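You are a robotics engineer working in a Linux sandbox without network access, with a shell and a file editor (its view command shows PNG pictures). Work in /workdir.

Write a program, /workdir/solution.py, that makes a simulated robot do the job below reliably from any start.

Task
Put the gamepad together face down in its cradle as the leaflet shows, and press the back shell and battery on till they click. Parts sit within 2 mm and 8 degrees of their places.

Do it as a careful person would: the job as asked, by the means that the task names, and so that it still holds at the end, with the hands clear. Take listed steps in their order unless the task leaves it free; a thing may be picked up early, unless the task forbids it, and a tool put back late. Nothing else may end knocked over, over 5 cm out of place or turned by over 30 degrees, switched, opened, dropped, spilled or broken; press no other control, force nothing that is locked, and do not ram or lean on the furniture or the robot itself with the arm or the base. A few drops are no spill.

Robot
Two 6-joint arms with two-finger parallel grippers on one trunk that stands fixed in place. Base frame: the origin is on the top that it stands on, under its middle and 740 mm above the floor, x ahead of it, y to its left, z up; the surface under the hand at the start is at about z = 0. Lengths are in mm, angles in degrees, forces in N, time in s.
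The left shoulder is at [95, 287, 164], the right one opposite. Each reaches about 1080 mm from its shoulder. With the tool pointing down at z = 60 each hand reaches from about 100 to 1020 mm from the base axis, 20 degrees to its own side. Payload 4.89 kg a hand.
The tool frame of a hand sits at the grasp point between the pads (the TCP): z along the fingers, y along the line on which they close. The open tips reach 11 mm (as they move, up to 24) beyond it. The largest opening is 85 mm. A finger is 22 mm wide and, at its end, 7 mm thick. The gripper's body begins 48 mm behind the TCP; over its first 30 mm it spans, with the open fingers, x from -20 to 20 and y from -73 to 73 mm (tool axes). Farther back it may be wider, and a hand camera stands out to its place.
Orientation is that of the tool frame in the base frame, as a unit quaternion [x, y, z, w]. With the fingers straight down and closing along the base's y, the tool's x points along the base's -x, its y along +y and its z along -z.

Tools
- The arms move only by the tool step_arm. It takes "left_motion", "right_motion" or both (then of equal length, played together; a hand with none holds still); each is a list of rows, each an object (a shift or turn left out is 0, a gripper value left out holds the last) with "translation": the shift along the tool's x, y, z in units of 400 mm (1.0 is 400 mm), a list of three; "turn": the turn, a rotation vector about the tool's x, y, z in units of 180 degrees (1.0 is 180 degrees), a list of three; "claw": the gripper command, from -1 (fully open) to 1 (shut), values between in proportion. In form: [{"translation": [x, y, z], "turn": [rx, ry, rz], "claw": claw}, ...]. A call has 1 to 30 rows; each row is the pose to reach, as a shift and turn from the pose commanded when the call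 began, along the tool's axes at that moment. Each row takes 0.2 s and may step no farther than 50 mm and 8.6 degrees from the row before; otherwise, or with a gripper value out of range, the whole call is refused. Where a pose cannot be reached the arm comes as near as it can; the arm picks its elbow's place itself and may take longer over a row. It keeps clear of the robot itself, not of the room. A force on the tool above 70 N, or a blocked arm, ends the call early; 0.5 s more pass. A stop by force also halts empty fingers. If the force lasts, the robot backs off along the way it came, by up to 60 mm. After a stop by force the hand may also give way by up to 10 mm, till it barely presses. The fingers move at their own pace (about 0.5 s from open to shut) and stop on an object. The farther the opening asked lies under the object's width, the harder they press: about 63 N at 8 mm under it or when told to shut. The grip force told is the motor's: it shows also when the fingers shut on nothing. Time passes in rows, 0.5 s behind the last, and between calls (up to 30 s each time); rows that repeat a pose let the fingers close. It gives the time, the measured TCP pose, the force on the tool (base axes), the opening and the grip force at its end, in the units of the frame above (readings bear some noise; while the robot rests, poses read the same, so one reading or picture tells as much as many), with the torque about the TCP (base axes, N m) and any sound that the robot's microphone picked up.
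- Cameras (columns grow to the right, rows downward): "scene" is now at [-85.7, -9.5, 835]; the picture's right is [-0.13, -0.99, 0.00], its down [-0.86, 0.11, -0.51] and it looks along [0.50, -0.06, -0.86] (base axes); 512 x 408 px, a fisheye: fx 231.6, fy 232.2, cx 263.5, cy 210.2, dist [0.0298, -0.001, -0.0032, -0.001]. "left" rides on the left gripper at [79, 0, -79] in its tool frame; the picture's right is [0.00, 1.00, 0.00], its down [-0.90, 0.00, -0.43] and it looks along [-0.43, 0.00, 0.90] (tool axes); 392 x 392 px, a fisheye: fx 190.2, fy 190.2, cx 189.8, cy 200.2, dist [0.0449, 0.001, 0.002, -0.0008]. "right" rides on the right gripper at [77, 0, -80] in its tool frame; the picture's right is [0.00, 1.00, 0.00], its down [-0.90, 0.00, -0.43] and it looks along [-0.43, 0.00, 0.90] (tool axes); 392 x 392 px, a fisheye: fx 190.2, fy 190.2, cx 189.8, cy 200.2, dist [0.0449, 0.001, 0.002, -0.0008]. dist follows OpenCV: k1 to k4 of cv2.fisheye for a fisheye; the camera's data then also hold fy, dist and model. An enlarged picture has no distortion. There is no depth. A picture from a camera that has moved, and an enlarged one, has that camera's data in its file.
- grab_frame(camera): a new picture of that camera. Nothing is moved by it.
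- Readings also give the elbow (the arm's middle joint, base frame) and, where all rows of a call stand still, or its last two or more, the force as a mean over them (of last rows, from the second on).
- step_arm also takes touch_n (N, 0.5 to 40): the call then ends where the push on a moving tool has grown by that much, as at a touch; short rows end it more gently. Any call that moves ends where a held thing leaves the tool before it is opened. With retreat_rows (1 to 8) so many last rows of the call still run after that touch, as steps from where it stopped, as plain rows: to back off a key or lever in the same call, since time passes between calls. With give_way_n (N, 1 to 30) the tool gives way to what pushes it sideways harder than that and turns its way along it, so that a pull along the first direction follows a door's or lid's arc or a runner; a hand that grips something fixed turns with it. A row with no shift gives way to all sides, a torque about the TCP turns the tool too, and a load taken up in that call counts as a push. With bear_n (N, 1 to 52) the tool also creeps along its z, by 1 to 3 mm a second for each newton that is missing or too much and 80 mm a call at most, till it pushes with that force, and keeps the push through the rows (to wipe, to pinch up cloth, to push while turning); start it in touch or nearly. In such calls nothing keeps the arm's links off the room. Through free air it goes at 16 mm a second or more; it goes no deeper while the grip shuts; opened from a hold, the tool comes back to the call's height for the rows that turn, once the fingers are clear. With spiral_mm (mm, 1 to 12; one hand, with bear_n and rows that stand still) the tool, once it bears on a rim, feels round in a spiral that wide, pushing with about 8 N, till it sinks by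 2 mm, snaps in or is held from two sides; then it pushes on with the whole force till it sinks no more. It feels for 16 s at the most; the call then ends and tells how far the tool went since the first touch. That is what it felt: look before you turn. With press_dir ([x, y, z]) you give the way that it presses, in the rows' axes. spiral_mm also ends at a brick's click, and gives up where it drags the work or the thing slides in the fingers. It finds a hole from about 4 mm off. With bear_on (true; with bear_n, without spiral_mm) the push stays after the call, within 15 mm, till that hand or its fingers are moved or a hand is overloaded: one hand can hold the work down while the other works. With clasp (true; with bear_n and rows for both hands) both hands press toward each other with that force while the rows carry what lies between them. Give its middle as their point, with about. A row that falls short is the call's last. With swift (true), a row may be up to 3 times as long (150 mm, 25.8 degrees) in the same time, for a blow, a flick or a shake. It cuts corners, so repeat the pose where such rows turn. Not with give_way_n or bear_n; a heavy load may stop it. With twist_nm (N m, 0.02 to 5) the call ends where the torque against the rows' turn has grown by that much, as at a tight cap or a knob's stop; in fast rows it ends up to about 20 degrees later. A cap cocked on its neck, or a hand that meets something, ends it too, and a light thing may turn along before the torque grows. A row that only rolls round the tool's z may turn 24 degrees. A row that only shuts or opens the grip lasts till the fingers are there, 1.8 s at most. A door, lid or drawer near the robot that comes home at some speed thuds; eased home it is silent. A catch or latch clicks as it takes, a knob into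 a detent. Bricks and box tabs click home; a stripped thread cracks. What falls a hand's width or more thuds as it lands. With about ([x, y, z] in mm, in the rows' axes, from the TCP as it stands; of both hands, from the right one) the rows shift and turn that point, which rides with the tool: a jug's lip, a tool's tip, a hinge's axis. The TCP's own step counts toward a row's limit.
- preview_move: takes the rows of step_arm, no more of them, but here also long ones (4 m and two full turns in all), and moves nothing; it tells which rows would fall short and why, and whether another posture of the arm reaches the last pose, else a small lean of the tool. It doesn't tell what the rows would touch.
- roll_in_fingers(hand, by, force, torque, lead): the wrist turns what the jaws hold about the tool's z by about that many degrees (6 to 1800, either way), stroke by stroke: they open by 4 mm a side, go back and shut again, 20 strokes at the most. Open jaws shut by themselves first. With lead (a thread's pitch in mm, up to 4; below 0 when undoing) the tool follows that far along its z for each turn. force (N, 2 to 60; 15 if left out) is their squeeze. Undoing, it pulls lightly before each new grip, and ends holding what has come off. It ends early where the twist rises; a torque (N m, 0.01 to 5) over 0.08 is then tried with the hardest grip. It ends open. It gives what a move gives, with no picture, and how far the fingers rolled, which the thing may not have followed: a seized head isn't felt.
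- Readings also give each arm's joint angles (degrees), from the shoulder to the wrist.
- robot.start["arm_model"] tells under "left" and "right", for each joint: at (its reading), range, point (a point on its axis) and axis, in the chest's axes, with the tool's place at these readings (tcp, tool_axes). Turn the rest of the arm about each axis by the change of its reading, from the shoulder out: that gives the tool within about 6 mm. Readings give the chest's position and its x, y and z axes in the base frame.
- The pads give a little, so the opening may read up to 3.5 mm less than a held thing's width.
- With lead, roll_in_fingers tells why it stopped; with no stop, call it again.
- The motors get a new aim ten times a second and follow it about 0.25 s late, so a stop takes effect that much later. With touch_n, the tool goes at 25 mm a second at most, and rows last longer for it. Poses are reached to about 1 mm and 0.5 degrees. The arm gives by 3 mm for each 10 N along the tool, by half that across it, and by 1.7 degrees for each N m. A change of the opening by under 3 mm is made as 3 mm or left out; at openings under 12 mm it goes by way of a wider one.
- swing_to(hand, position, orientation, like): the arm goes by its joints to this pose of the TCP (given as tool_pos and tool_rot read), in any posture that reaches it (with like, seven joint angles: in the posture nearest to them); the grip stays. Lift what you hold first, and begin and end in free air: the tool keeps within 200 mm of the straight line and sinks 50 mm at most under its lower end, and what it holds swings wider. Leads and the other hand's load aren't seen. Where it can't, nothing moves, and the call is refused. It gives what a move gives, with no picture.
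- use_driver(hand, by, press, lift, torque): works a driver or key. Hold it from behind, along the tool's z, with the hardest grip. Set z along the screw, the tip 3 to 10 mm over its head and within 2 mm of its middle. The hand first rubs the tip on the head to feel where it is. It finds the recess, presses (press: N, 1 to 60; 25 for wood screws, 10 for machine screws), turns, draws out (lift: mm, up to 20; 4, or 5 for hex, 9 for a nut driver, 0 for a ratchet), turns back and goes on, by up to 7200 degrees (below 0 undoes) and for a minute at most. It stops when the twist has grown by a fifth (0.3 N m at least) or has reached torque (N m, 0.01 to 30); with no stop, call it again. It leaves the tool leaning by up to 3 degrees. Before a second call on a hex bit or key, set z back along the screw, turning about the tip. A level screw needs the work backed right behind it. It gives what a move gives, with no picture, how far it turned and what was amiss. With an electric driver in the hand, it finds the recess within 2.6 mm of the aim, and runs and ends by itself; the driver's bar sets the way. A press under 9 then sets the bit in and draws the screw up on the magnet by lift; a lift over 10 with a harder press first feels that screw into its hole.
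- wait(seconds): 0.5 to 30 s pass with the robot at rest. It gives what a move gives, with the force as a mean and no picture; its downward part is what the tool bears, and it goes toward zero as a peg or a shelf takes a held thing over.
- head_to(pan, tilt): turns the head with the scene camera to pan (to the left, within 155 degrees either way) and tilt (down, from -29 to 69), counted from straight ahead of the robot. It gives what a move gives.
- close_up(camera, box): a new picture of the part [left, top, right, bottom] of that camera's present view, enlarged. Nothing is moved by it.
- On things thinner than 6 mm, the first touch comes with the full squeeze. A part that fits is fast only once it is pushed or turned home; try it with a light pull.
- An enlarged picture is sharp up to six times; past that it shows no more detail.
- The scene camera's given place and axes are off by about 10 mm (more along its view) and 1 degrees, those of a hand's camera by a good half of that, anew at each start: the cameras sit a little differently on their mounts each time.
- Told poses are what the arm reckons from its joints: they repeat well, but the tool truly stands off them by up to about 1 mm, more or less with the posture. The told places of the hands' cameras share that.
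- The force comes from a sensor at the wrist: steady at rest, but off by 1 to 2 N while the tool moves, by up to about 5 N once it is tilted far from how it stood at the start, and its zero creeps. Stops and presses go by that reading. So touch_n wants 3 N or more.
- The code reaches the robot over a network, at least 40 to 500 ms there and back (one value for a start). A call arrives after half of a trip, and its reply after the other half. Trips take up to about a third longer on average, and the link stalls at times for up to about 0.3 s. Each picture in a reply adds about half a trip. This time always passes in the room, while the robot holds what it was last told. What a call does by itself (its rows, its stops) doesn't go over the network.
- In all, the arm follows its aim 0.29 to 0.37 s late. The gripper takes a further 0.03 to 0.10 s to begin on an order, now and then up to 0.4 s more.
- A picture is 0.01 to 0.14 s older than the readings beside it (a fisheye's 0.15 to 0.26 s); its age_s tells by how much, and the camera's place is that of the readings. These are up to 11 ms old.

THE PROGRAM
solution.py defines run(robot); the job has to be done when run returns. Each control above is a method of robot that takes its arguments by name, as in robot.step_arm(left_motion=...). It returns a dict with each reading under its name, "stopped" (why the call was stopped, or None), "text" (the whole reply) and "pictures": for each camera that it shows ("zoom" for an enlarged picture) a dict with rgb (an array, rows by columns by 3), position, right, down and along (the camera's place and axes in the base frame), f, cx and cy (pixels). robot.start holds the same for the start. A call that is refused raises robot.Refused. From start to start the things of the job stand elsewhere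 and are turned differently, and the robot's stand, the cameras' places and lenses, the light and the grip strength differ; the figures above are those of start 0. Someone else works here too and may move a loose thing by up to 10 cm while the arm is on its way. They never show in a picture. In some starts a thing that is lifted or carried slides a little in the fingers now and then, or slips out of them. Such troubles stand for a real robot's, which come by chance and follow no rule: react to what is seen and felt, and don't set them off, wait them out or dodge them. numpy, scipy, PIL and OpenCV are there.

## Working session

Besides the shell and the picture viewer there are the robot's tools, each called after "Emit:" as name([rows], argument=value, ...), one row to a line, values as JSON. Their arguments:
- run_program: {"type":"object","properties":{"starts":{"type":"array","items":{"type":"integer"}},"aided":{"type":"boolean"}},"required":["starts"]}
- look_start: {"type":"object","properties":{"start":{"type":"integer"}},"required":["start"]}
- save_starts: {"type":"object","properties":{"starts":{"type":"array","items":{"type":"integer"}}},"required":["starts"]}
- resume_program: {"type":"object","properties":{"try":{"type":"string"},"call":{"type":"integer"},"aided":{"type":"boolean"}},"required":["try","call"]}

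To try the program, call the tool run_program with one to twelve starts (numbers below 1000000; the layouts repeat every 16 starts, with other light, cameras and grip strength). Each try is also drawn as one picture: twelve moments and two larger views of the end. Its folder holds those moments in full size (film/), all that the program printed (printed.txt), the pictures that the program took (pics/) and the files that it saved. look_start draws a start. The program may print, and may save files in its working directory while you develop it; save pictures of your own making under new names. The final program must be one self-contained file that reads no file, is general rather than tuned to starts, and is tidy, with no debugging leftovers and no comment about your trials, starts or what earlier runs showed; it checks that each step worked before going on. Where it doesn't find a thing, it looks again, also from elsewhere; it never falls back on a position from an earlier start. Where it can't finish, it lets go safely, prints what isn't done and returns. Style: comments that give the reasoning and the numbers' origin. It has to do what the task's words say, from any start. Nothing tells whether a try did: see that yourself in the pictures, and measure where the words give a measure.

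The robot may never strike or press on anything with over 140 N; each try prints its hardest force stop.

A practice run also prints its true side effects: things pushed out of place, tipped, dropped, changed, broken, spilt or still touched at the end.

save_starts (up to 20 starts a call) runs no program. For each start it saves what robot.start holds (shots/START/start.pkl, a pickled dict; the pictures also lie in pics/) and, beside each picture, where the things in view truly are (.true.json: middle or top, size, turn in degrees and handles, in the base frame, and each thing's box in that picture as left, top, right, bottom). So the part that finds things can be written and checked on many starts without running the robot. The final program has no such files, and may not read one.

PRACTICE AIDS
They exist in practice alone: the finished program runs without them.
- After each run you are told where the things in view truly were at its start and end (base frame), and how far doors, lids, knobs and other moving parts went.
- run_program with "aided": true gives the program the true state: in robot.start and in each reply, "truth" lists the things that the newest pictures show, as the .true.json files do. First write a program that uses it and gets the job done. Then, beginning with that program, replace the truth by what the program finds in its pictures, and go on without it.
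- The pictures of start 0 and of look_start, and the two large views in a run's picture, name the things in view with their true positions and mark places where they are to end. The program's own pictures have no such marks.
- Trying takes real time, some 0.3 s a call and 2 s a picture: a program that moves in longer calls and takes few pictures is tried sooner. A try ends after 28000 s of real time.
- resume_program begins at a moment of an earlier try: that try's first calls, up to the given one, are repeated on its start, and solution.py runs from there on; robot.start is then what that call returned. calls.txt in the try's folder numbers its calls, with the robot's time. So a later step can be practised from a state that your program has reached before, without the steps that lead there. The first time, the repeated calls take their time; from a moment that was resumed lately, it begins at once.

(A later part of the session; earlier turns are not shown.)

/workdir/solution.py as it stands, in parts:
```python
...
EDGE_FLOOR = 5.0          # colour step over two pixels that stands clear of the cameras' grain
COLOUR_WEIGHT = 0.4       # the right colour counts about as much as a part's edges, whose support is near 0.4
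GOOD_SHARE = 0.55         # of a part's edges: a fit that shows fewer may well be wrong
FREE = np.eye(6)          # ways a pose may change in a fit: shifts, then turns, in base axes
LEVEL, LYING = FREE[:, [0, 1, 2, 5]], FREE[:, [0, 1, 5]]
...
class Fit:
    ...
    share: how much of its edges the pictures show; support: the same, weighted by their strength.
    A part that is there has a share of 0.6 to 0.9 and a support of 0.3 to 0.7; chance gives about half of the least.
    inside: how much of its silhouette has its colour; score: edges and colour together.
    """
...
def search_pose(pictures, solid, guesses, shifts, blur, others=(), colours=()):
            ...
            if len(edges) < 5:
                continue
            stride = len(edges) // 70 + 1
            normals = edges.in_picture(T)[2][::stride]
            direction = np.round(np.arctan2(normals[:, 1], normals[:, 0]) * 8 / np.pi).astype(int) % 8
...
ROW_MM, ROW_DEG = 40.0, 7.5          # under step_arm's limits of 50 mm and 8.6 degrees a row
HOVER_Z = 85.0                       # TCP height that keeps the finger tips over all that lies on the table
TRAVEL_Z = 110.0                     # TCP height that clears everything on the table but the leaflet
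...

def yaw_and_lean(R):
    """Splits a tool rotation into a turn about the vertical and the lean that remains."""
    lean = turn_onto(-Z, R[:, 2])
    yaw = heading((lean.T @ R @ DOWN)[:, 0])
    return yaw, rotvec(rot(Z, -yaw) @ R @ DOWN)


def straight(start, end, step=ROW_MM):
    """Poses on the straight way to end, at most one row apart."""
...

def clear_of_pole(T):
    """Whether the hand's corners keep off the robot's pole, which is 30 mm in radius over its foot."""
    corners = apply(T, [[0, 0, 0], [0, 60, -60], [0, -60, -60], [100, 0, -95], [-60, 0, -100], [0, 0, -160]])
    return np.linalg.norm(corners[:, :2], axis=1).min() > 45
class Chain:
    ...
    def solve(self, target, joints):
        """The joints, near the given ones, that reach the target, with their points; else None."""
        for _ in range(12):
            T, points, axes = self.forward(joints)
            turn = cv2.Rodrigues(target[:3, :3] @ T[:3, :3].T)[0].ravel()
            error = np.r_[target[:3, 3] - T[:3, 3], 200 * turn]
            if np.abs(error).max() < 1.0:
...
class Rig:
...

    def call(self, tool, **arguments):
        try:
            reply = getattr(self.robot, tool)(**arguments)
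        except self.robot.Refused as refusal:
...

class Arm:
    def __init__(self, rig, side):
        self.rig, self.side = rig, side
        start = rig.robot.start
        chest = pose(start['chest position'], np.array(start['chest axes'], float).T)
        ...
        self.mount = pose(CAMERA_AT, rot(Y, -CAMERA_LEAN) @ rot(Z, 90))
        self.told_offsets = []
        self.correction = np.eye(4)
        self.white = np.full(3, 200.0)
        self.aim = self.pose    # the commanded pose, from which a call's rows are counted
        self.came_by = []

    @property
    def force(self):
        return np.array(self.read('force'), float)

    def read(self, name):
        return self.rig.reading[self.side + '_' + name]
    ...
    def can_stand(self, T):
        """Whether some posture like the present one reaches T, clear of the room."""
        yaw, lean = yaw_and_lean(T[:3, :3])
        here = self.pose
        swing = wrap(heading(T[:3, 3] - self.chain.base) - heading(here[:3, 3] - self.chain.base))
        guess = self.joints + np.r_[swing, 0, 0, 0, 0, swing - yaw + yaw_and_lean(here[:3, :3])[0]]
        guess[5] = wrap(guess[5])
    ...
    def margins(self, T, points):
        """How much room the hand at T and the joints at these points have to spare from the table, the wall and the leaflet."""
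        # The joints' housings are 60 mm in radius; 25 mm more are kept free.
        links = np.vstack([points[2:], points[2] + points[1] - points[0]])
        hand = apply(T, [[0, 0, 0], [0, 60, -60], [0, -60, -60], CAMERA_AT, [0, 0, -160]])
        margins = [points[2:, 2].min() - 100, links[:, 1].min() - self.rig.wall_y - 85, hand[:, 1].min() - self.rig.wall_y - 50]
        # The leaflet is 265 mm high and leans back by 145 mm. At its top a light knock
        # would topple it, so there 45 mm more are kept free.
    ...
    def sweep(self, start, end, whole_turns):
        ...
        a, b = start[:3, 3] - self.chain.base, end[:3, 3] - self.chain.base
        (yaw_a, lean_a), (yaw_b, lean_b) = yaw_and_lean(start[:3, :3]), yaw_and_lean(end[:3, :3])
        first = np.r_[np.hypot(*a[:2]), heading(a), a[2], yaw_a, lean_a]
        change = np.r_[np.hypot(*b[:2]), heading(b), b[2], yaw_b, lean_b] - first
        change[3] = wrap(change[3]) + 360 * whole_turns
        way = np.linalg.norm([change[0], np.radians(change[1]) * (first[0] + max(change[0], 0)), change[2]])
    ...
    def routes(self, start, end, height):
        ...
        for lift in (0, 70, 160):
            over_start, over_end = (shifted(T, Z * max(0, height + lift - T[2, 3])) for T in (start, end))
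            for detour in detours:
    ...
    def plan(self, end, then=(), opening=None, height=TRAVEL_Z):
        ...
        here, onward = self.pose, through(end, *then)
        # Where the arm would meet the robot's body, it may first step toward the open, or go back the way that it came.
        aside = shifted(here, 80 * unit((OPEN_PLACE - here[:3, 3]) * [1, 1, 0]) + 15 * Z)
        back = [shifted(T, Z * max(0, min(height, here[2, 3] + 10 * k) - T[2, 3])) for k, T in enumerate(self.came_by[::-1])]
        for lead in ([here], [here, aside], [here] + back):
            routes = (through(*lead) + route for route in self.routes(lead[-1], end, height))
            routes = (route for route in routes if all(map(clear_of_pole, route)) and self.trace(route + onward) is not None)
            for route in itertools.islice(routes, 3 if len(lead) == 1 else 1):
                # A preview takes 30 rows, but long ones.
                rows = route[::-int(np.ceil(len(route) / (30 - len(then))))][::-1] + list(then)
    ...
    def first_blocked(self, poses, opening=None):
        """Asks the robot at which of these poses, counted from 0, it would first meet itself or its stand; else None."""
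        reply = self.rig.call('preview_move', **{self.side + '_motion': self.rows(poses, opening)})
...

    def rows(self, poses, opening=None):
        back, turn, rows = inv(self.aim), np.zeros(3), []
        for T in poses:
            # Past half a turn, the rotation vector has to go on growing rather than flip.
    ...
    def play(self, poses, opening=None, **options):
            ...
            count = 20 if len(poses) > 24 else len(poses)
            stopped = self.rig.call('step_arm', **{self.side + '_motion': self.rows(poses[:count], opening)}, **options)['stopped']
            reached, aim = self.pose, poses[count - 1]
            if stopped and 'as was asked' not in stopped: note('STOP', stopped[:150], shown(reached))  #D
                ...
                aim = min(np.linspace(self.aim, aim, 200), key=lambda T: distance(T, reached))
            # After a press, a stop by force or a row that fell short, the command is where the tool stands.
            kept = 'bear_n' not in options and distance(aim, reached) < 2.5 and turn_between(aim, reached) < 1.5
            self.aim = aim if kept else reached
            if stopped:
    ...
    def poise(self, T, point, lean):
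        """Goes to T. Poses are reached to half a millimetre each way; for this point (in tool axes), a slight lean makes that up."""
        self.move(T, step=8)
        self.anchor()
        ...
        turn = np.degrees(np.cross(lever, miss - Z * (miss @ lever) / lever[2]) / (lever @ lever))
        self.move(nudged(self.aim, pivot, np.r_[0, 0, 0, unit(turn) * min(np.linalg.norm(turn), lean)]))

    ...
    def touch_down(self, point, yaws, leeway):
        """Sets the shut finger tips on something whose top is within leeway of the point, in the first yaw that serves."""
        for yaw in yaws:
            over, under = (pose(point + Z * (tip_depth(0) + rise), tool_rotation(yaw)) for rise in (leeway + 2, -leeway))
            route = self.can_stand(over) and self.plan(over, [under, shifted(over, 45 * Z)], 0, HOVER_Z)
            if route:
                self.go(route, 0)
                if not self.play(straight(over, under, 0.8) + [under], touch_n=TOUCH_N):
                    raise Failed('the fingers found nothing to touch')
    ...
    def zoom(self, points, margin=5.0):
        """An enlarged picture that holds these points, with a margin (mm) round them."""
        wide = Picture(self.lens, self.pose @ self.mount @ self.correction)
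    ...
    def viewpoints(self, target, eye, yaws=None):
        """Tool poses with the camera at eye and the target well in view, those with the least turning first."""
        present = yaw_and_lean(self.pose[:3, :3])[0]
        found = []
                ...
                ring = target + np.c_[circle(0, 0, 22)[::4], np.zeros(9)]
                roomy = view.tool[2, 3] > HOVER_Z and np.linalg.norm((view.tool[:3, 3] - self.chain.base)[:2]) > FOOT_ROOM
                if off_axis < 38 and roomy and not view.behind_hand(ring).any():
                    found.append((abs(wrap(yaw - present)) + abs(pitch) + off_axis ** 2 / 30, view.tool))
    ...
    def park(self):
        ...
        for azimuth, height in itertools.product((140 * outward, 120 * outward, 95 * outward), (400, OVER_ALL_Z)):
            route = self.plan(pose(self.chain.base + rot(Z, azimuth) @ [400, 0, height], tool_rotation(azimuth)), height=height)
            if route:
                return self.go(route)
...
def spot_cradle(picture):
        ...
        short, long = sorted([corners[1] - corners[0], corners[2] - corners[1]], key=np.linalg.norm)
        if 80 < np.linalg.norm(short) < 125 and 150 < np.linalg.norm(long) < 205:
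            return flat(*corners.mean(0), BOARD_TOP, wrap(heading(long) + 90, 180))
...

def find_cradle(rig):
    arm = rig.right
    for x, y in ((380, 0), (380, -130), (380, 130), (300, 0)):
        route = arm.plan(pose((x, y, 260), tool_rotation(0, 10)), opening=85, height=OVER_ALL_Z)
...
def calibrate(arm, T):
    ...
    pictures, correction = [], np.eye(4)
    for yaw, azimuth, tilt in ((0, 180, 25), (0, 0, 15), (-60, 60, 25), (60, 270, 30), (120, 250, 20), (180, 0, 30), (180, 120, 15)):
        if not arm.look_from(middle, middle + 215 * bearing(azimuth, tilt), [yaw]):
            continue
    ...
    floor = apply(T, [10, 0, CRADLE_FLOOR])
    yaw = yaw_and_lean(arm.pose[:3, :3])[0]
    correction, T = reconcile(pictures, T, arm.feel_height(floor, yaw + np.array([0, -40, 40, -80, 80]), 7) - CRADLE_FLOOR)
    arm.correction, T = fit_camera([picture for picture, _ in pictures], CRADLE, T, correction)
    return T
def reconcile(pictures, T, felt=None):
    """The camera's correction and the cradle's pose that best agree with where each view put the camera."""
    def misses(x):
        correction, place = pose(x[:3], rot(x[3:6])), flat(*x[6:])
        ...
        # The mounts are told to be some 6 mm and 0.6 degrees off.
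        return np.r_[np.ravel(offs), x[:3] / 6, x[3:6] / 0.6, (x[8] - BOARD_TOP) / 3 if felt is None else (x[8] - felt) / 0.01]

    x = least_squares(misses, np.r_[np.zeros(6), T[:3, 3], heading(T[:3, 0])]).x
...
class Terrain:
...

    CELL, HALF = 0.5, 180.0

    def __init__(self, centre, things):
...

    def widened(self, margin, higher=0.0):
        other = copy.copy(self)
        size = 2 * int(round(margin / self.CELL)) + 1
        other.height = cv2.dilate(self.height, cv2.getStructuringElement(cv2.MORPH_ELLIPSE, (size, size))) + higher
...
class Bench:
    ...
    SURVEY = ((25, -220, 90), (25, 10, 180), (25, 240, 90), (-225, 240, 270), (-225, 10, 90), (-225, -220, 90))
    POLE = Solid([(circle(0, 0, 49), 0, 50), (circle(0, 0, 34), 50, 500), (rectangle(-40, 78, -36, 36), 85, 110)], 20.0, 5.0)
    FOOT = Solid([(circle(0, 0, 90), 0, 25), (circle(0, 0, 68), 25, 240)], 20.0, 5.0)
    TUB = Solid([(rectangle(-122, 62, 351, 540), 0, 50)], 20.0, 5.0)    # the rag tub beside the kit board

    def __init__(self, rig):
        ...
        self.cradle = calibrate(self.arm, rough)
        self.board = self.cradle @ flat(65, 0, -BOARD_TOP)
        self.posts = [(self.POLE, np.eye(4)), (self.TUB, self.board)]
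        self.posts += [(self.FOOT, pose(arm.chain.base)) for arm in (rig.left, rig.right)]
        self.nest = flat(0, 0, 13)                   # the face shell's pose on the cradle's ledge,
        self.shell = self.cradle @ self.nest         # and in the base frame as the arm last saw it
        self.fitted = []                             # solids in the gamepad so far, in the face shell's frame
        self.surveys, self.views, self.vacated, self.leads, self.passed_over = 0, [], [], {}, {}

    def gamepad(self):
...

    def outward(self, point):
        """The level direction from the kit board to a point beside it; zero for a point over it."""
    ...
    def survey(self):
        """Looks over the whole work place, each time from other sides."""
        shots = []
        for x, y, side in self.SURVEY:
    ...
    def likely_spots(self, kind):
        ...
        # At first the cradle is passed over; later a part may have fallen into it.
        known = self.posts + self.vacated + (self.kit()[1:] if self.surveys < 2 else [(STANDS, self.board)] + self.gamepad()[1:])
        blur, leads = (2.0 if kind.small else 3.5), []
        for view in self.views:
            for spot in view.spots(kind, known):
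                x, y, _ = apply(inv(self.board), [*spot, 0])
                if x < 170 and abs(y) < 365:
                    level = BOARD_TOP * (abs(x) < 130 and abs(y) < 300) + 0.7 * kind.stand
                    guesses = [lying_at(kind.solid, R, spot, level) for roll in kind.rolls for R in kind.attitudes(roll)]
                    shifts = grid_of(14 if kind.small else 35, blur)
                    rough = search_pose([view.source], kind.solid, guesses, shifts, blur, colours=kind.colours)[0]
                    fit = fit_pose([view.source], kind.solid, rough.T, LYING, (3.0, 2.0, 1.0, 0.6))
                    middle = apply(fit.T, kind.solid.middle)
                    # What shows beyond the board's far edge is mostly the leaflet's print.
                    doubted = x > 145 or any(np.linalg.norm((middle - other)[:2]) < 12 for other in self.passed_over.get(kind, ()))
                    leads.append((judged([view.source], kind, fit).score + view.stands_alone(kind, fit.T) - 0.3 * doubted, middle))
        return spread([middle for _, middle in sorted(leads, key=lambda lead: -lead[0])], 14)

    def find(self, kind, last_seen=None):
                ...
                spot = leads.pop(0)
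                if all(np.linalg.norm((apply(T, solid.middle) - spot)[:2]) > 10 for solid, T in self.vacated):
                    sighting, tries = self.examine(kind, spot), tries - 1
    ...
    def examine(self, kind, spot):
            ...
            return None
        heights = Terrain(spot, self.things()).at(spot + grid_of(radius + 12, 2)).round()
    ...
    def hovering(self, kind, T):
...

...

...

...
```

```bash
cd /workdir && cat > e.py <<'E'
from ed import sub
D='d_arm'
sub(D,'''def clear_of_pole(T):
    """Whether the hand's corners keep off the robot's pole, which is 30 mm in radius over its foot."""
''','''def clear_of_pole(T):
    """Whether the hand's corners keep 15 mm off the robot's pole, which is 30 mm in radius over its foot."""
''')
sub(D,'''def yaw_and_lean(R):
    """Splits a tool rotation into a turn about the vertical and the lean that remains."""
    lean = turn_onto(-Z, R[:, 2])
    yaw = heading((lean.T @ R @ DOWN)[:, 0])
    return yaw, rotvec(rot(Z, -yaw) @ R @ DOWN)
''','''def yaw_of(T):
    """The tool's turn about the vertical, once its lean is taken out."""
    return heading((turn_onto(T[:3, 2], -Z) @ T[:3, :3] @ DOWN)[:, 0])


def lean_of(T):
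    """The rotation vector that remains of the tool's rotation beside its yaw."""
    return rotvec(rot(Z, -yaw_of(T)) @ T[:3, :3] @ DOWN)
''')
sub(D,'''        yaw, lean = yaw_and_lean(T[:3, :3])
        here = self.pose
''','''        here = self.pose
''')
sub(D,"swing - yaw + yaw_and_lean(here[:3, :3])[0]]","swing - yaw_of(T) + yaw_of(here)]")
sub(D,'''        (yaw_a, lean_a), (yaw_b, lean_b) = yaw_and_lean(start[:3, :3]), yaw_and_lean(end[:3, :3])
        first = np.r_[np.hypot(*a[:2]), heading(a), a[2], yaw_a, lean_a]
        change = np.r_[np.hypot(*b[:2]), heading(b), b[2], yaw_b, lean_b] - first
''','''        first = np.r_[np.hypot(*a[:2]), heading(a), a[2], yaw_of(start), lean_of(start)]
        change = np.r_[np.hypot(*b[:2]), heading(b), b[2], yaw_of(end), lean_of(end)] - first
''')
sub(D,"present = yaw_and_lean(self.pose[:3, :3])[0]","present = yaw_of(self.pose)")
sub('e_bench',"""    yaw = yaw_and_lean(arm.pose[:3, :3])[0]
    correction, T = reconcile(pictures, T, arm.feel_height(floor, yaw + np.array([0, -40, 40, -80, 80]), 7) - CRADLE_FLOOR)
""","""    felt = arm.feel_height(floor, yaw_of(arm.pose) + np.array([0, -40, 40, -80, 80]), 7)
    correction, T = reconcile(pictures, T, felt - CRADLE_FLOOR)
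""")
sub('g_work',"present = yaw_and_lean(self.arm.pose[:3, :3])[0]","present = yaw_of(self.arm.pose)")
sub('g_work',"yaw_and_lean(take[:3, :3])[0], yaw_and_lean(put[:3, :3])[0]","yaw_of(take), yaw_of(put)")
sub(D,'''        """The joints, near the given ones, that reach the target, with their points; else None."""
''','''        """The joints, near the given ones, that reach the target, with their points; else None.

        Turns are weighed as the shift that they give 200 mm away, which is the hand's length.
        """
''')
sub(D,'''    def call(self, tool, **arguments):
''','''    def call(self, tool, **arguments):
        """Calls one of the robot's tools, keeps its readings and listens for catches."""
''')
sub(D,'''class Arm:
''','''class Arm:
    """An arm with its hand and camera: plans and plays moves, and takes pictures."""

''')
sub(D,'''        self.told_offsets = []
        self.correction = np.eye(4)
        self.white = np.full(3, 200.0)
        self.aim = self.pose    # the commanded pose, from which a call's rows are counted
        self.came_by = []

    @property
    def force(self):
        return np.array(self.read('force'), float)

''','''        self.told_offsets = []
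        self.correction = np.eye(4)       # from the camera's told pose to its true one
        self.white = np.full(3, 200.0)    # the table's colour in this camera, once it has been seen
        self.aim = self.pose              # the commanded pose, from which a call's rows are counted
        self.came_by = []

    @property  #D
    def force(self): return np.array(self.read('force'), float)  #D
''')
sub(D,'''        """How much room the hand at T and the joints at these points have to spare from the table, the wall and the leaflet."""
''','''        """The room that the hand at T and the joints at these points have to spare from table, wall and leaflet."""
''')
sub(D,'''        margins = [points[2:, 2].min() - 100, links[:, 1].min() - self.rig.wall_y - 85, hand[:, 1].min() - self.rig.wall_y - 50]
''','''        wall = self.rig.wall_y
        margins = [points[2:, 2].min() - 100, links[:, 1].min() - wall - 85, hand[:, 1].min() - wall - 50]
''')
sub(D,'''        # Where the arm would meet the robot's body, it may first step toward the open, or go back the way that it came.
''','''        # Where the arm would meet the robot's body, it may first step toward the open, or go back the way it came.
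''')
sub(D,'''        back = [shifted(T, Z * max(0, min(height, here[2, 3] + 10 * k) - T[2, 3])) for k, T in enumerate(self.came_by[::-1])]
''','''        back = [lifted(T, min(height, here[2, 3] + 10 * k)) for k, T in enumerate(self.came_by[::-1])]
''')
sub(D,"over_start, over_end = (shifted(T, Z * max(0, height + lift - T[2, 3])) for T in (start, end))","over_start, over_end = (lifted(T, height + lift) for T in (start, end))")
sub('g_work',"shifted(arm.aim, Z * max(0, CARRY_Z - arm.aim[2, 3]))","lifted(arm.aim, CARRY_Z)")
sub(D,'''def straight(start''','''def lifted(T, height):
    """The pose at that height, unless it is higher."""
    return shifted(T, Z * max(0, height - T[2, 3]))


def straight(start''')
sub(D,'''            routes = (route for route in routes if all(map(clear_of_pole, route)) and self.trace(route + onward) is not None)
''','''            routes = (route for route in routes
                      if all(map(clear_of_pole, route)) and self.trace(route + onward) is not None)
''')
sub(D,'''"""Asks the robot at which of these poses, counted from 0, it would first meet itself or its stand; else None."""''','''"""Asks the robot for the index of the first pose at which it would meet itself or its stand; else None."""''')
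sub(D,'''    def rows(self, poses, opening=None):
''','''    def rows(self, poses, opening=None):
        """The poses as step_arm's rows, in its units of 400 mm, 180 degrees and half the 85 mm opening."""
''')
sub(D,'''            stopped = self.rig.call('step_arm', **{self.side + '_motion': self.rows(poses[:count], opening)}, **options)['stopped']
''','''            motion = {self.side + '_motion': self.rows(poses[:count], opening)}
            stopped = self.rig.call('step_arm', **motion, **options)['stopped']
''')
sub(D,'''            # After a press, a stop by force or a row that fell short, the command is where the tool stands.
''','''            # After a press, a stop by force or a row that fell short, the command is where the tool stands.
            # Otherwise the tool is within 1 mm and 0.5 degrees of it, and a light touch may double that.
''')
sub(D,'''        """Goes to T. Poses are reached to half a millimetre each way; for this point (in tool axes), a slight lean makes that up."""
''','''        """Goes to T, and makes it exact for this point (in tool axes).

        Poses are reached to half a millimetre each way; a lean of up to so many degrees makes that up.
        """
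''')
sub(D,"self.move(nudged(self.aim, pivot, np.r_[0, 0, 0, unit(turn) * min(np.linalg.norm(turn), lean)]))","self.move(turned(self.aim, pivot, unit(turn) * min(np.linalg.norm(turn), lean)))")
sub(D,'''        """Sets the shut finger tips on something whose top is within leeway of the point, in the first yaw that serves."""
        for yaw in yaws:
            over, under = (pose(point + Z * (tip_depth(0) + rise), tool_rotation(yaw)) for rise in (leeway + 2, -leeway))
''','''        """Sets the shut finger tips on a top that is within leeway of the point, in the first yaw that serves."""
        for yaw in yaws:
            on = pose(point + Z * tip_depth(0), tool_rotation(yaw))
            over, under = shifted(on, Z * (leeway + 2)), shifted(on, -Z * leeway)
''')
sub(D,'''                if not self.play(straight(over, under, 0.8) + [under], touch_n=TOUCH_N):''','''                if not self.play(straight(over, under, CREEP_MM) + [under], touch_n=TOUCH_N):''')
sub('g_work',"straight(arm.aim, finish, 0.8)","straight(arm.aim, finish, CREEP_MM)")
sub(D,"HOVER_Z = 85.0 ","CREEP_MM = 0.8                       # a row that feels its way: the arm stops 0.35 s late, and so adds only 5 N\nHOVER_Z = 85.0 ")
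sub(D,'''        """An enlarged picture that holds''','''        """An enlarged picture that holds''')
sub(D,'''                roomy = view.tool[2, 3] > HOVER_Z and np.linalg.norm((view.tool[:3, 3] - self.chain.base)[:2]) > FOOT_ROOM
                if off_axis < 38''','''                roomy = view.tool[2, 3] > HOVER_Z and level_distance(view.tool[:3, 3], self.chain.base) > FOOT_ROOM
                # The lens sees 55 degrees to each side, and an enlarged picture needs room round its middle.
                if off_axis < 38''')
sub(D,'''            route = self.plan(pose(self.chain.base + rot(Z, azimuth) @ [400, 0, height], tool_rotation(azimuth)), height=height)
''','''            end = pose(self.chain.base + rot(Z, azimuth) @ [400, 0, height], tool_rotation(azimuth))
            route = self.plan(end, height=height)
''')
B='e_bench'
sub(B,'''        if 80 < np.linalg.norm(short) < 125''','''        # The frame is 96 by 172 mm; the camera, not yet calibrated, may be a sixth off.
        if 80 < np.linalg.norm(short) < 125''')
sub(B,'''def find_cradle(rig):
''','''def find_cradle(rig):
    """Looks down on the bench from one place after another, till the cradle shows."""
''')
sub(B,'''    for yaw, azimuth, tilt in ((0, 180, 25), (0, 0, 15), (-60, 60, 25), (60, 270, 30), (120, 250, 20), (180, 0, 30), (180, 120, 15)):
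''','''    # Only views with the hand turned all round tell the camera's place apart from the cradle's.
    for yaw, azimuth, tilt in ((0, 180, 25), (0, 0, 15), (-60, 60, 25), (60, 270, 30), (120, 250, 20), (180, 0, 30),
                               (180, 120, 15)):
''')
sub(B,'''        return np.r_[np.ravel(offs), x[:3] / 6, x[3:6] / 0.6, (x[8] - BOARD_TOP) / 3 if felt is None else (x[8] - felt) / 0.01]
''','''        height = (x[8] - BOARD_TOP) / 3 if felt is None else (x[8] - felt) / 0.01
        return np.r_[np.ravel(offs), x[:3] / 6, x[3:6] / 0.6, height]
''')
sub(B,'''    """The camera's correction and the cradle's pose that best agree with where each view put the camera."""
''','''    """The camera's correction and the cradle's pose that best agree with each view, and with the height felt."""
''')
sub(B,'''    CELL, HALF = 0.5, 180.0
''','''    CELL, HALF = 0.5, 180.0    # as fine as the least gap that is asked for, and as wide as the leaning hand
''')
sub(B,'''    def widened(self, margin, higher=0.0):
''','''    def widened(self, margin, higher=0.0):
        """A copy in which all things are wider by the margin, and so much higher."""
''')
sub(B,'''    POLE = Solid([(circle(0, 0, 49), 0, 50), (circle(0, 0, 34), 50, 500), (rectangle(-40, 78, -36, 36), 85, 110)], 20.0, 5.0)
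''','''    # Rough shapes of what hides parts and is in the hand's way: the robot's pole, an arm's foot, and the rag tub.
    POLE = Solid([(circle(0, 0, 49), 0, 50), (circle(0, 0, 34), 50, 500), (rectangle(-40, 78, -36, 36), 85, 110)],
                 20.0, 5.0)
''')
sub(B,"20.0, 5.0)    # the rag tub beside the kit board","20.0, 5.0)    # in the kit board's frame")
sub(B,"self.board = self.cradle @ flat(65, 0, -BOARD_TOP)\n","self.board = self.cradle @ flat(65, 0, -BOARD_TOP)    # the cradle is fixed 65 mm before the board's middle\n")
sub(B,"self.nest = flat(0, 0, 13)                   #","self.nest = flat(0, 0, CRADLE_LEDGE)         #")
sub(B,'''        self.surveys, self.views, self.vacated, self.leads, self.passed_over = 0, [], [], {}, {}
''','''        self.surveys, self.views = 0, []
        self.vacated = []                            # parts that have been found since the last survey
        self.leads, self.passed_over = {}, {}        # by kind: spots still to be looked at, and those that were not it
''')
sub(B,'''        """Looks over the whole work place, each time from other sides."""
''','''        """Looks over the whole work place, each time from other sides. From 340 mm, a button is 14 pixels wide."""
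''')
sub(B,'''        known = self.posts + self.vacated + (self.kit()[1:] if self.surveys < 2 else [(STANDS, self.board)] + self.gamepad()[1:])
        blur, leads = (2.0 if kind.small else 3.5), []
        for view in self.views:
            for spot in view.spots(kind, known):
                x, y, _ = apply(inv(self.board), [*spot, 0])
                if x < 170 and abs(y) < 365:
                    level = BOARD_TOP * (abs(x) < 130 and abs(y) < 300) + 0.7 * kind.stand
                    guesses = [lying_at(kind.solid, R, spot, level) for roll in kind.rolls for R in kind.attitudes(roll)]
                    shifts = grid_of(14 if kind.small else 35, blur)
                    rough = search_pose([view.source], kind.solid, guesses, shifts, blur, colours=kind.colours)[0]
                    fit = fit_pose([view.source], kind.solid, rough.T, LYING, (3.0, 2.0, 1.0, 0.6))
                    middle = apply(fit.T, kind.solid.middle)
                    # What shows beyond the board's far edge is mostly the leaflet's print.
                    doubted = x > 145 or any(np.linalg.norm((middle - other)[:2]) < 12 for other in self.passed_over.get(kind, ()))
                    leads.append((judged([view.source], kind, fit).score + view.stands_alone(kind, fit.T) - 0.3 * doubted, middle))
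        return spread([middle for _, middle in sorted(leads, key=lambda lead: -lead[0])], 14)
''','''        fixed = self.kit()[1:] if self.surveys < 2 else [(STANDS, self.board)] + self.gamepad()[1:]
        blur, leads = (2.0 if kind.small else 3.5), []
        attitudes = [R for roll in kind.rolls for R in kind.attitudes(roll)]
        for view in self.views:
            for spot in view.spots(kind, self.posts + self.vacated + fixed):
                x, y, _ = apply(inv(self.board), [*spot, 0])
                # Farther out stand the leaflet, the tub and the wall.
                if x < 170 and abs(y) < 365:
                    level = self.level_at(spot) + 0.7 * kind.stand
                    guesses = [lying_at(kind.solid, R, spot, level) for R in attitudes]
                    shifts = grid_of(14 if kind.small else 35, blur)
                    rough = search_pose([view.source], kind.solid, guesses, shifts, blur, colours=kind.colours)[0]
                    fit = fit_pose([view.source], kind.solid, rough.T, LYING, (3.0, 2.0, 1.0, 0.6))
                    middle = apply(fit.T, kind.solid.middle)
                    merit = judged([view.source], kind, fit).score + view.stands_alone(kind, fit.T)
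                    passed = any(level_distance(middle, other) < 12 for other in self.passed_over.get(kind, ()))
                    # What shows beyond the board's far edge is mostly the leaflet's print.
                    leads.append((merit - 0.3 * (passed or x > 145), middle))
        return spread([middle for _, middle in sorted(leads, key=lambda lead: -lead[0])], 14)
''')
sub(B,'''    def outward(self, point):''','''    def level_at(self, point):
        """The ground's height under this point: the kit board's top, or the table."""
        return BOARD_TOP * (np.abs(apply(inv(self.board), [*point[:2], 0])[:2]) < BOARD.high[:2]).all()

    def outward(self, point):''')
sub(B,'''        ground = BOARD_TOP * (np.abs(apply(inv(self.board), middle)[:2]) < [130, 300]).all()
        points = middle * [1, 1, 0] + grid_of(reach, 1, ground + np.array([4, 9, 14, 19]))
''','''        points = middle * [1, 1, 0] + grid_of(reach, 1, self.level_at(middle) + np.array([4, 9, 14, 19]))
''')
sub(B,"        reach = int(kind.solid.radius + 35)\n","        reach = int(kind.solid.radius + 35)    # as far as the open fingers and their links stand out\n")
sub(B,"if all(np.linalg.norm((apply(T, solid.middle) - spot)[:2]) > 10 for","if all(level_distance(apply(T, solid.middle), spot) > 10 for")
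sub(B,"if np.linalg.norm((apply(fit.T, kind.solid.middle) - spot)[:2]) > 12:","if level_distance(apply(fit.T, kind.solid.middle), spot) > 12:")
sub(B,"if fit.share < 0.55 and","if fit.share < GOOD_SHARE and")
sub(B,'''        heights = Terrain(spot, self.things())''','''        # The part may lie on any level that there is round the spot, up to the open gamepad's top.
        heights = Terrain(spot, self.things())''')
sub(B,'''        """How far a part that rests on the table or the kit board seems to be over it; None if it rests on something else."""''',
'''        """How far a part that rests on the table or the kit board seems to be over it; None if it rests elsewhere."""''')
sub(B,'''        share = np.mean(sorted(refit([picture], kind.solid, fit.T, doubt(0.3, 0.3), others).share for picture in pictures)[-2:])
''','''        shares = sorted(refit([picture], kind.solid, fit.T, doubt(0.3, 0.3), others).share for picture in pictures)
''')
sub(B,"% (share, sunk))","% (np.mean(shares[-2:]), sunk))")
sub(B,"# Heights are seen to about a millimetre: a fit that dips deeper into the board or the table is of something flatter.","# Heights are seen to about a millimetre: a fit that dips twice that into the ground is of something flatter.")
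sub(B,'''        if share < 0.46 or fit.inside < 0.4 or sunk > 0.5 or dip > 2.2:
            return False
        if any(solid is kind.solid and np.linalg.norm(apply(T, solid.middle) - middle) < 5 for solid, T in self.gamepad()):
            return False
        if kind.solid is BUTTON and max(BUTTONS.values(), key=lambda other: colour_match(pictures, other, fit.T)[0]) is not kind:
            return False
''','''        if np.mean(shares[-2:]) < 0.46 or fit.inside < 0.4 or sunk > 0.5 or dip > 2.2:
            return False
        twins = [apply(T, solid.middle) for solid, T in self.gamepad() if solid is kind.solid]
        if any(np.linalg.norm(twin - middle) < 5 for twin in twins):
            return False
        if kind.solid is BUTTON:
            if max(BUTTONS.values(), key=lambda other: colour_match(pictures, other, fit.T)[0]) is not kind:
                return False
''')
sub(B,'''        cells = np.vstack([view.low + np.argwhere(view.without(view.foreign, self.cleared() + self.kit()[1:])) for view in self.views])
''','''        known = self.cleared() + self.kit()[1:]
        cells = np.vstack([view.low + np.argwhere(view.without(view.foreign, known)) for view in self.views])
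''')
sub(B,"self.cradle[2, 3] + 18)]","self.cradle[2, 3] + MOTOR.solid.high[2])]")
sub(B,'''        room = np.minimum(np.nan_to_num(room, posinf=0)''','''        # With 50 mm round it, a part can be taken from any side; more is of no use.
        room = np.minimum(np.nan_to_num(room, posinf=0)''')
F='f_grasp'
sub(F,'''    """Grips on whatever stands out of a part as it lies at T. The squeeze may turn it, so they only serve to move it."""''','''    """Grips on whatever stands out of a part as it lies at T. The squeeze may turn it, so they only serve to move it.

    The pads are 22 mm wide, and hold well within 8 mm of their middle.
    """''')
sub(F,'''                cost = 9 / np.clip(hold, 1, 7) + 6 * askew + 0.05 * max(np.abs(side[:, 0] - offset).min() for side in sides) ** 2
''','''                aside = max(np.abs(side[:, 0] - offset).min() for side in sides)
                cost = 9 / np.clip(hold, 1, 7) + 6 * askew + 0.05 * aside ** 2
''')
sub(F,'''    """A grip with the tool's poses for taking the part and for putting it down, and the room under the fingers at the first."""''','''    """A grip, the tool's pose for taking the part with the room under the fingers there, and those for putting it."""''')
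sub(F,'''    grip = pose(np.r_[middle[:2], apply(T, solid.corners)[:, 2].max() - 6 + tip_depth(width)], tool_rotation(heading(closing) - 90))
''','''    tips = apply(T, solid.corners)[:, 2].max() - 6
    grip = pose(np.r_[middle[:2], tips + tip_depth(width)], tool_rotation(heading(closing) - 90))
''')
sub(F,'''def leans(poses):
''','''def leans(poses):
    """How far the fingers lean from straight down in each of these tool poses."""
''')
sub(F,'''PICK_GAPE = 7.0      # how much wider than the part the fingers come down on it,
RELEASE_GAPE = 3.5   # and how much wider they open in the shell, where there is little room
''','''PICK_GAPE = 7.0      # how much wider than the part the fingers come down on it: it is seen to within 2 mm
RELEASE_GAPE = 3.5   # how much wider they open in the narrow shell: just over the gripper's least change of 3 mm
''')
sub(F,'''# Choosing a grip that suits both where a part lies and where it is to go
''','''# Choosing a grip that suits both where a part lies and where it is to go.
# Costs only rank the choices: 1 is about a millimetre less room, or a grip that is that much shallower.
''')
sub(F,'''    hard, soft = terrain.widened(1.5)''','''    # Known things stand to within the arm's 1 mm, whereas clutter is only roughly seen.
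    hard, soft = terrain.widened(1.5)''')
G='g_work'
sub(G,'''class Fitter:
''','''class Fitter:
    """Takes the parts with the right arm and puts them in."""

''')
sub(G,'''        self.last_seen, self.left_at, self.shunned, self.misses, self.drags = last_seen, None, [], 0, 0
''','''        self.last_seen, self.left_at = last_seen, None    # the part's middle, and its pose when it was let go
        self.shunned = []                                 # the tool's poses in grips that failed
        self.misses, self.drags = 0, 0
''')
sub(G,'''            if any(turn_between(transfer.take, T) < 14 and distance(transfer.take, T) < 25 for T in refused + self.shunned):
                continue
''','''            take = transfer.take
            # A grip within one step of the search from one that failed would fail as well.
            if any(turn_between(take, T) < 14 and distance(take, T) < 25 for T in refused + self.shunned):
                continue
''')
sub(G,'''                continue
            take = transfer.take
            route''','''                continue
            route''')
sub(G,"(0.33 if fit.inside > 0.25 else 0.55)","(0.6 * GOOD_SHARE if fit.inside > 0.25 else GOOD_SHARE)")
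sub(G,'''    def take(self, kind, sighting, transfer, route):
''','''    def take(self, kind, sighting, transfer, route):
        """Goes to the part, looks once more, comes down round it by touch, grips it and lifts it."""
''')
sub(G,'''        off = (inv(take) @ arm.pose)[:3, 3]
''','''        # The arm itself may stay a millimetre short.
        off = (inv(take) @ arm.pose)[:3, 3]
''')
sub(G,'''        # Fingers that have reached their opening with nothing between them read 0.1 to 0.3 N.
''','''        # Fingers that have reached their opening with nothing between them read next to no force.
''')
sub(G,'''        middle = held.kind.solid.middle
        if not height_known and (fit.support < 0.25 or np.linalg.norm(apply(fit.T, middle) - apply(expected, middle)) > 1.0):
            guesses = [tool @ nudged(held.T, apply(held.T, middle), np.r_[0, 0, 0, 0, pitch, 0]) for pitch in range(-24, 25, 6)]
''','''        middle = held.kind.solid.middle
        astray = fit.support < FAIR_SUPPORT or np.linalg.norm(apply(fit.T, middle) - apply(expected, middle)) > 1.0
        if astray and not height_known:
            # Between the pads it can only slide along them and turn about their line of closing.
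            guesses = [tool @ turned(held.T, apply(held.T, middle), pitch * Y) for pitch in range(-24, 25, 6)]
''')
sub(G,'''            starts = [expected] + [rough.T for rough in search_pose(pictures, held.kind.solid, guesses, slides, 1.0)[:2]]
''','''            found = search_pose(pictures, held.kind.solid, guesses, slides, 1.0)
            starts = [expected] + [rough.T for rough in found[:2]]
''')
sub(G,"fit.support < 0.15","fit.support < CHANCE_SUPPORT")
sub(G,"cradle.support < 0.15","cradle.support < CHANCE_SUPPORT")
sub(G,"off if fit.support > 0.25 else","off if fit.support > FAIR_SUPPORT else")
sub('c_vision','''COLOUR_WEIGHT = 0.4       # the right colour counts about as much as a part's edges, whose support is near 0.4
GOOD_SHARE = 0.55         # of a part's edges: a fit that shows fewer may well be wrong
''','''COLOUR_WEIGHT = 0.4       # lets the right colour count about as much as a well seen part's edges
CHANCE_SUPPORT = 0.15     # what a fit gets from the edges of other things alone
FAIR_SUPPORT = 0.25       # the least that it gets from a part that is there, if dark or half hidden
GOOD_SHARE = 0.55         # of a part's edges: a fit that finds fewer may well be wrong
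''')
sub('c_vision',"    A part that is there has a share of 0.6 to 0.9 and a support of 0.3 to 0.7; chance gives about half of the least.\n","")
sub(G,'''        for k, turned in enumerate(T @ flat(0, 0, 0, turn) for turn in turns):
            edges = Edges(picture, solid, turned, keep=solid.points[:, 2] < 7.5)
            if len(edges) >= 3:
                edges.match(turned, 0.5)
                scores[k] = edges.weights @ (np.exp(-(edges.misses(turned) / 0.35) ** 2) - 0.3)
''','''        for k, tried in enumerate(T @ flat(0, 0, 0, turn) for turn in turns):
            edges = Edges(picture, solid, tried, keep=solid.points[:, 2] < 7.5)
            if len(edges) >= 3:
                edges.match(tried, 0.5)
                # Edges that lie beside the arms count against this turn.
                scores[k] = edges.weights @ (np.exp(-(edges.misses(tried) / 0.35) ** 2) - 0.3)
''')
sub(G,'''            fit = fit_pose(pictures, solid, T, doubt((0.4, 0.4, 0.2), (0.05, 0.05, 0.3)), (1.0, 0.7, 0.5, 0.4), others, likely=True)
''','''            play = doubt((0.4, 0.4, 0.2), (0.05, 0.05, 0.3))
            fit = fit_pose(pictures, solid, T, play, (1.0, 0.7, 0.5, 0.4), others, likely=True)
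''')
sub(G,"        bench.shell, fit = cradle.T @ bench.nest, cradle\n","        bench.shell = cradle.T @ bench.nest\n        fit = cradle  #D\n")
sub(G,'''    def put_in(self, seat, put):
''','''    def put_in(self, seat, put):
        """Carries the held part over its seat, feels it in and lets go."""
''')
sub(G,'''        hover = max(24.0, kind.entry + 20)''','''        # From this height the camera sees the seat under the part.
        hover = max(24.0, kind.entry + 20)''')
sub(G,'''        if turn_between(taken, self.held.T) > 14:
''','''        # Making up for more would lean the hand into the room that the grip was chosen for.
        if turn_between(taken, self.held.T) > 14:
''')
sub(G,'''    def let_go(self, gape, away):
''','''    def let_go(self, gape, away):
        """Opens the fingers so much wider than the part and draws them off, slowly at first."""
''')
sub(G,'''        """Looks at the part that was just put in; gives its pose in the seat's frame, or None if it does not show there."""''','''        """Looks at the part that was just put in, and tells how it is off its seat."""''')
sub(G,'''    def off_seat(self, pictures, kind, seat):
''','''    def off_seat(self, pictures, kind, seat):
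        """The part's pose in its seat's frame, or None if it does not show there."""
''')
sub(G,'''        tilts = [rot(bearing(azimuth, 90), 150 / solid.radius) for azimuth in range(0, 360, 60)]
        guesses = [nudged(shifted(place, 5 * Z), apply(place, solid.middle), np.r_[0, 0, 0, rotvec(R)]) for R in [np.eye(3)] + tilts]
        rough = search_pose(pictures, solid, guesses, grid_of(1, 1, range(-3, 6)), 1.0, others)
        raised = max((refit(pictures, solid, guess.T, 2 * ways, others) for guess in rough[:2]), key=lambda fit: fit.support)
''','''        # One that has stuck on the way stands 2 to 10 mm higher, maybe with one side up.
        tilts = [np.zeros(3)] + [bearing(azimuth, 90) * RIM_TILT / solid.radius for azimuth in range(0, 360, 60)]
        guesses = [turned(shifted(place, 5 * Z), apply(place, solid.middle), tilt) for tilt in tilts]
        rough = search_pose(pictures, solid, guesses, grid_of(1, 1, range(-3, 6)), 1.0, others)
        raised = max((refit(pictures, solid, guess.T, 2 * ways, others) for guess in rough[:2]),
                     key=lambda fit: fit.support)
''')
sub(G,"# Shifts and turns at which","RIM_TILT = 150.0     # degrees times a part's radius: the turn that moves its rim by 2.6 mm\n# Shifts and turns at which")
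sub(G,'''        """Whether a part that is so far off its seat is in it. The job allows 2 mm and 8 degrees; looking errs a little."""''',
'''        """Whether a part that is so far off its seat is in it.

        The job allows 2 mm and 8 degrees, of which some is left for the error of looking.
        A part cannot lie under its seat, so that side only tells a wrong fit.
        """''')
sub(G,'''        return np.linalg.norm(shift[:2]) < 1.4 and -2.5 < shift[2] < 1.3 + kind.proud and turn < min(6.0, 150 / kind.solid.radius)
''','''        return (np.linalg.norm(shift[:2]) < 1.4 and -2.5 < shift[2] < 1.3 + kind.proud
                and turn < min(6.0, RIM_TILT / kind.solid.radius))
''')
sub(G,'''        """Sees to it that the part just let go sits in its seat. Tells whether it does."""''','''        """Tells whether the part just let go sits in its seat, after up to two light pushes where it has stuck."""''')
sub(G,'''        """Those of these parts that lie open to view, and from neither of two sides are seen to sit in their seats."""''','''        """Those of these parts that lie open to view, and from neither of two sides are seen in their seats."""''')
sub(G,'''        middle, looks = apply(bench.shell, FACE.solid.middle), 0
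''','''        middle, corners, looks = apply(bench.shell, FACE.solid.middle), FACE.solid.corners, 0
''')
sub(G,"apply(bench.shell, FACE.solid.corners[FACE.solid.corners[:, 1] * sign > -20]), 5)","apply(bench.shell, corners[corners[:, 1] * sign > -20]), 5)")
sub(G,'''        """Bears lightly on the part with the shut fingers, whose rubber holds it better than the table does, and moves it."""''','''        """Moves the part under the shut finger tips, whose rubber holds it better than the table does."""''')
sub(G,'''            # Any stir may leave it lying better; each goes another way than those before.
''','''            # Any stir may leave it lying better; steps of the golden angle never go the same way twice.
''')
sub(G,'''                self.last_seen[2] = Terrain(self.last_seen, self.bench.things()).at(self.last_seen) + held.kind.solid.middle[2]
''','''                ground = Terrain(self.last_seen, self.bench.things()).at(self.last_seen)
                self.last_seen[2] = ground + held.kind.solid.middle[2]
''')
sub(G,"        for attempt in range(20):","        for _ in range(20):")
sub(G,'''        lowest = min(apply(arm.aim''','''        # The part is sought to 3 mm under where it should touch, except a pad, which has to touch nothing.
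        lowest = min(apply(arm.aim''')
sub('z_run',"def run(robot):\n",'def run(robot):\n    """Does the job; where it cannot, it lets go safely and tells what is left."""\n')
sub('z_run',"            if kind in (PAD, CIRCUIT, BACK)","            # Each of these covers parts that are in, and so is the last chance to put them right.\n            if kind in (PAD, CIRCUIT, BACK)")
E
python3 e.py; ./final.sh; python3 unused.py; awk 'length>120 {print NR": "$0}' solution.py | sed 's/: */: /'; wc solution.py
```

```text
unused def run
  2515  17456 133542 solution.py
```

```bash
cd /workdir && ./final.sh && wc -l solution.py && sed -n 1,520p solution.py
```

```text
(no output)
```

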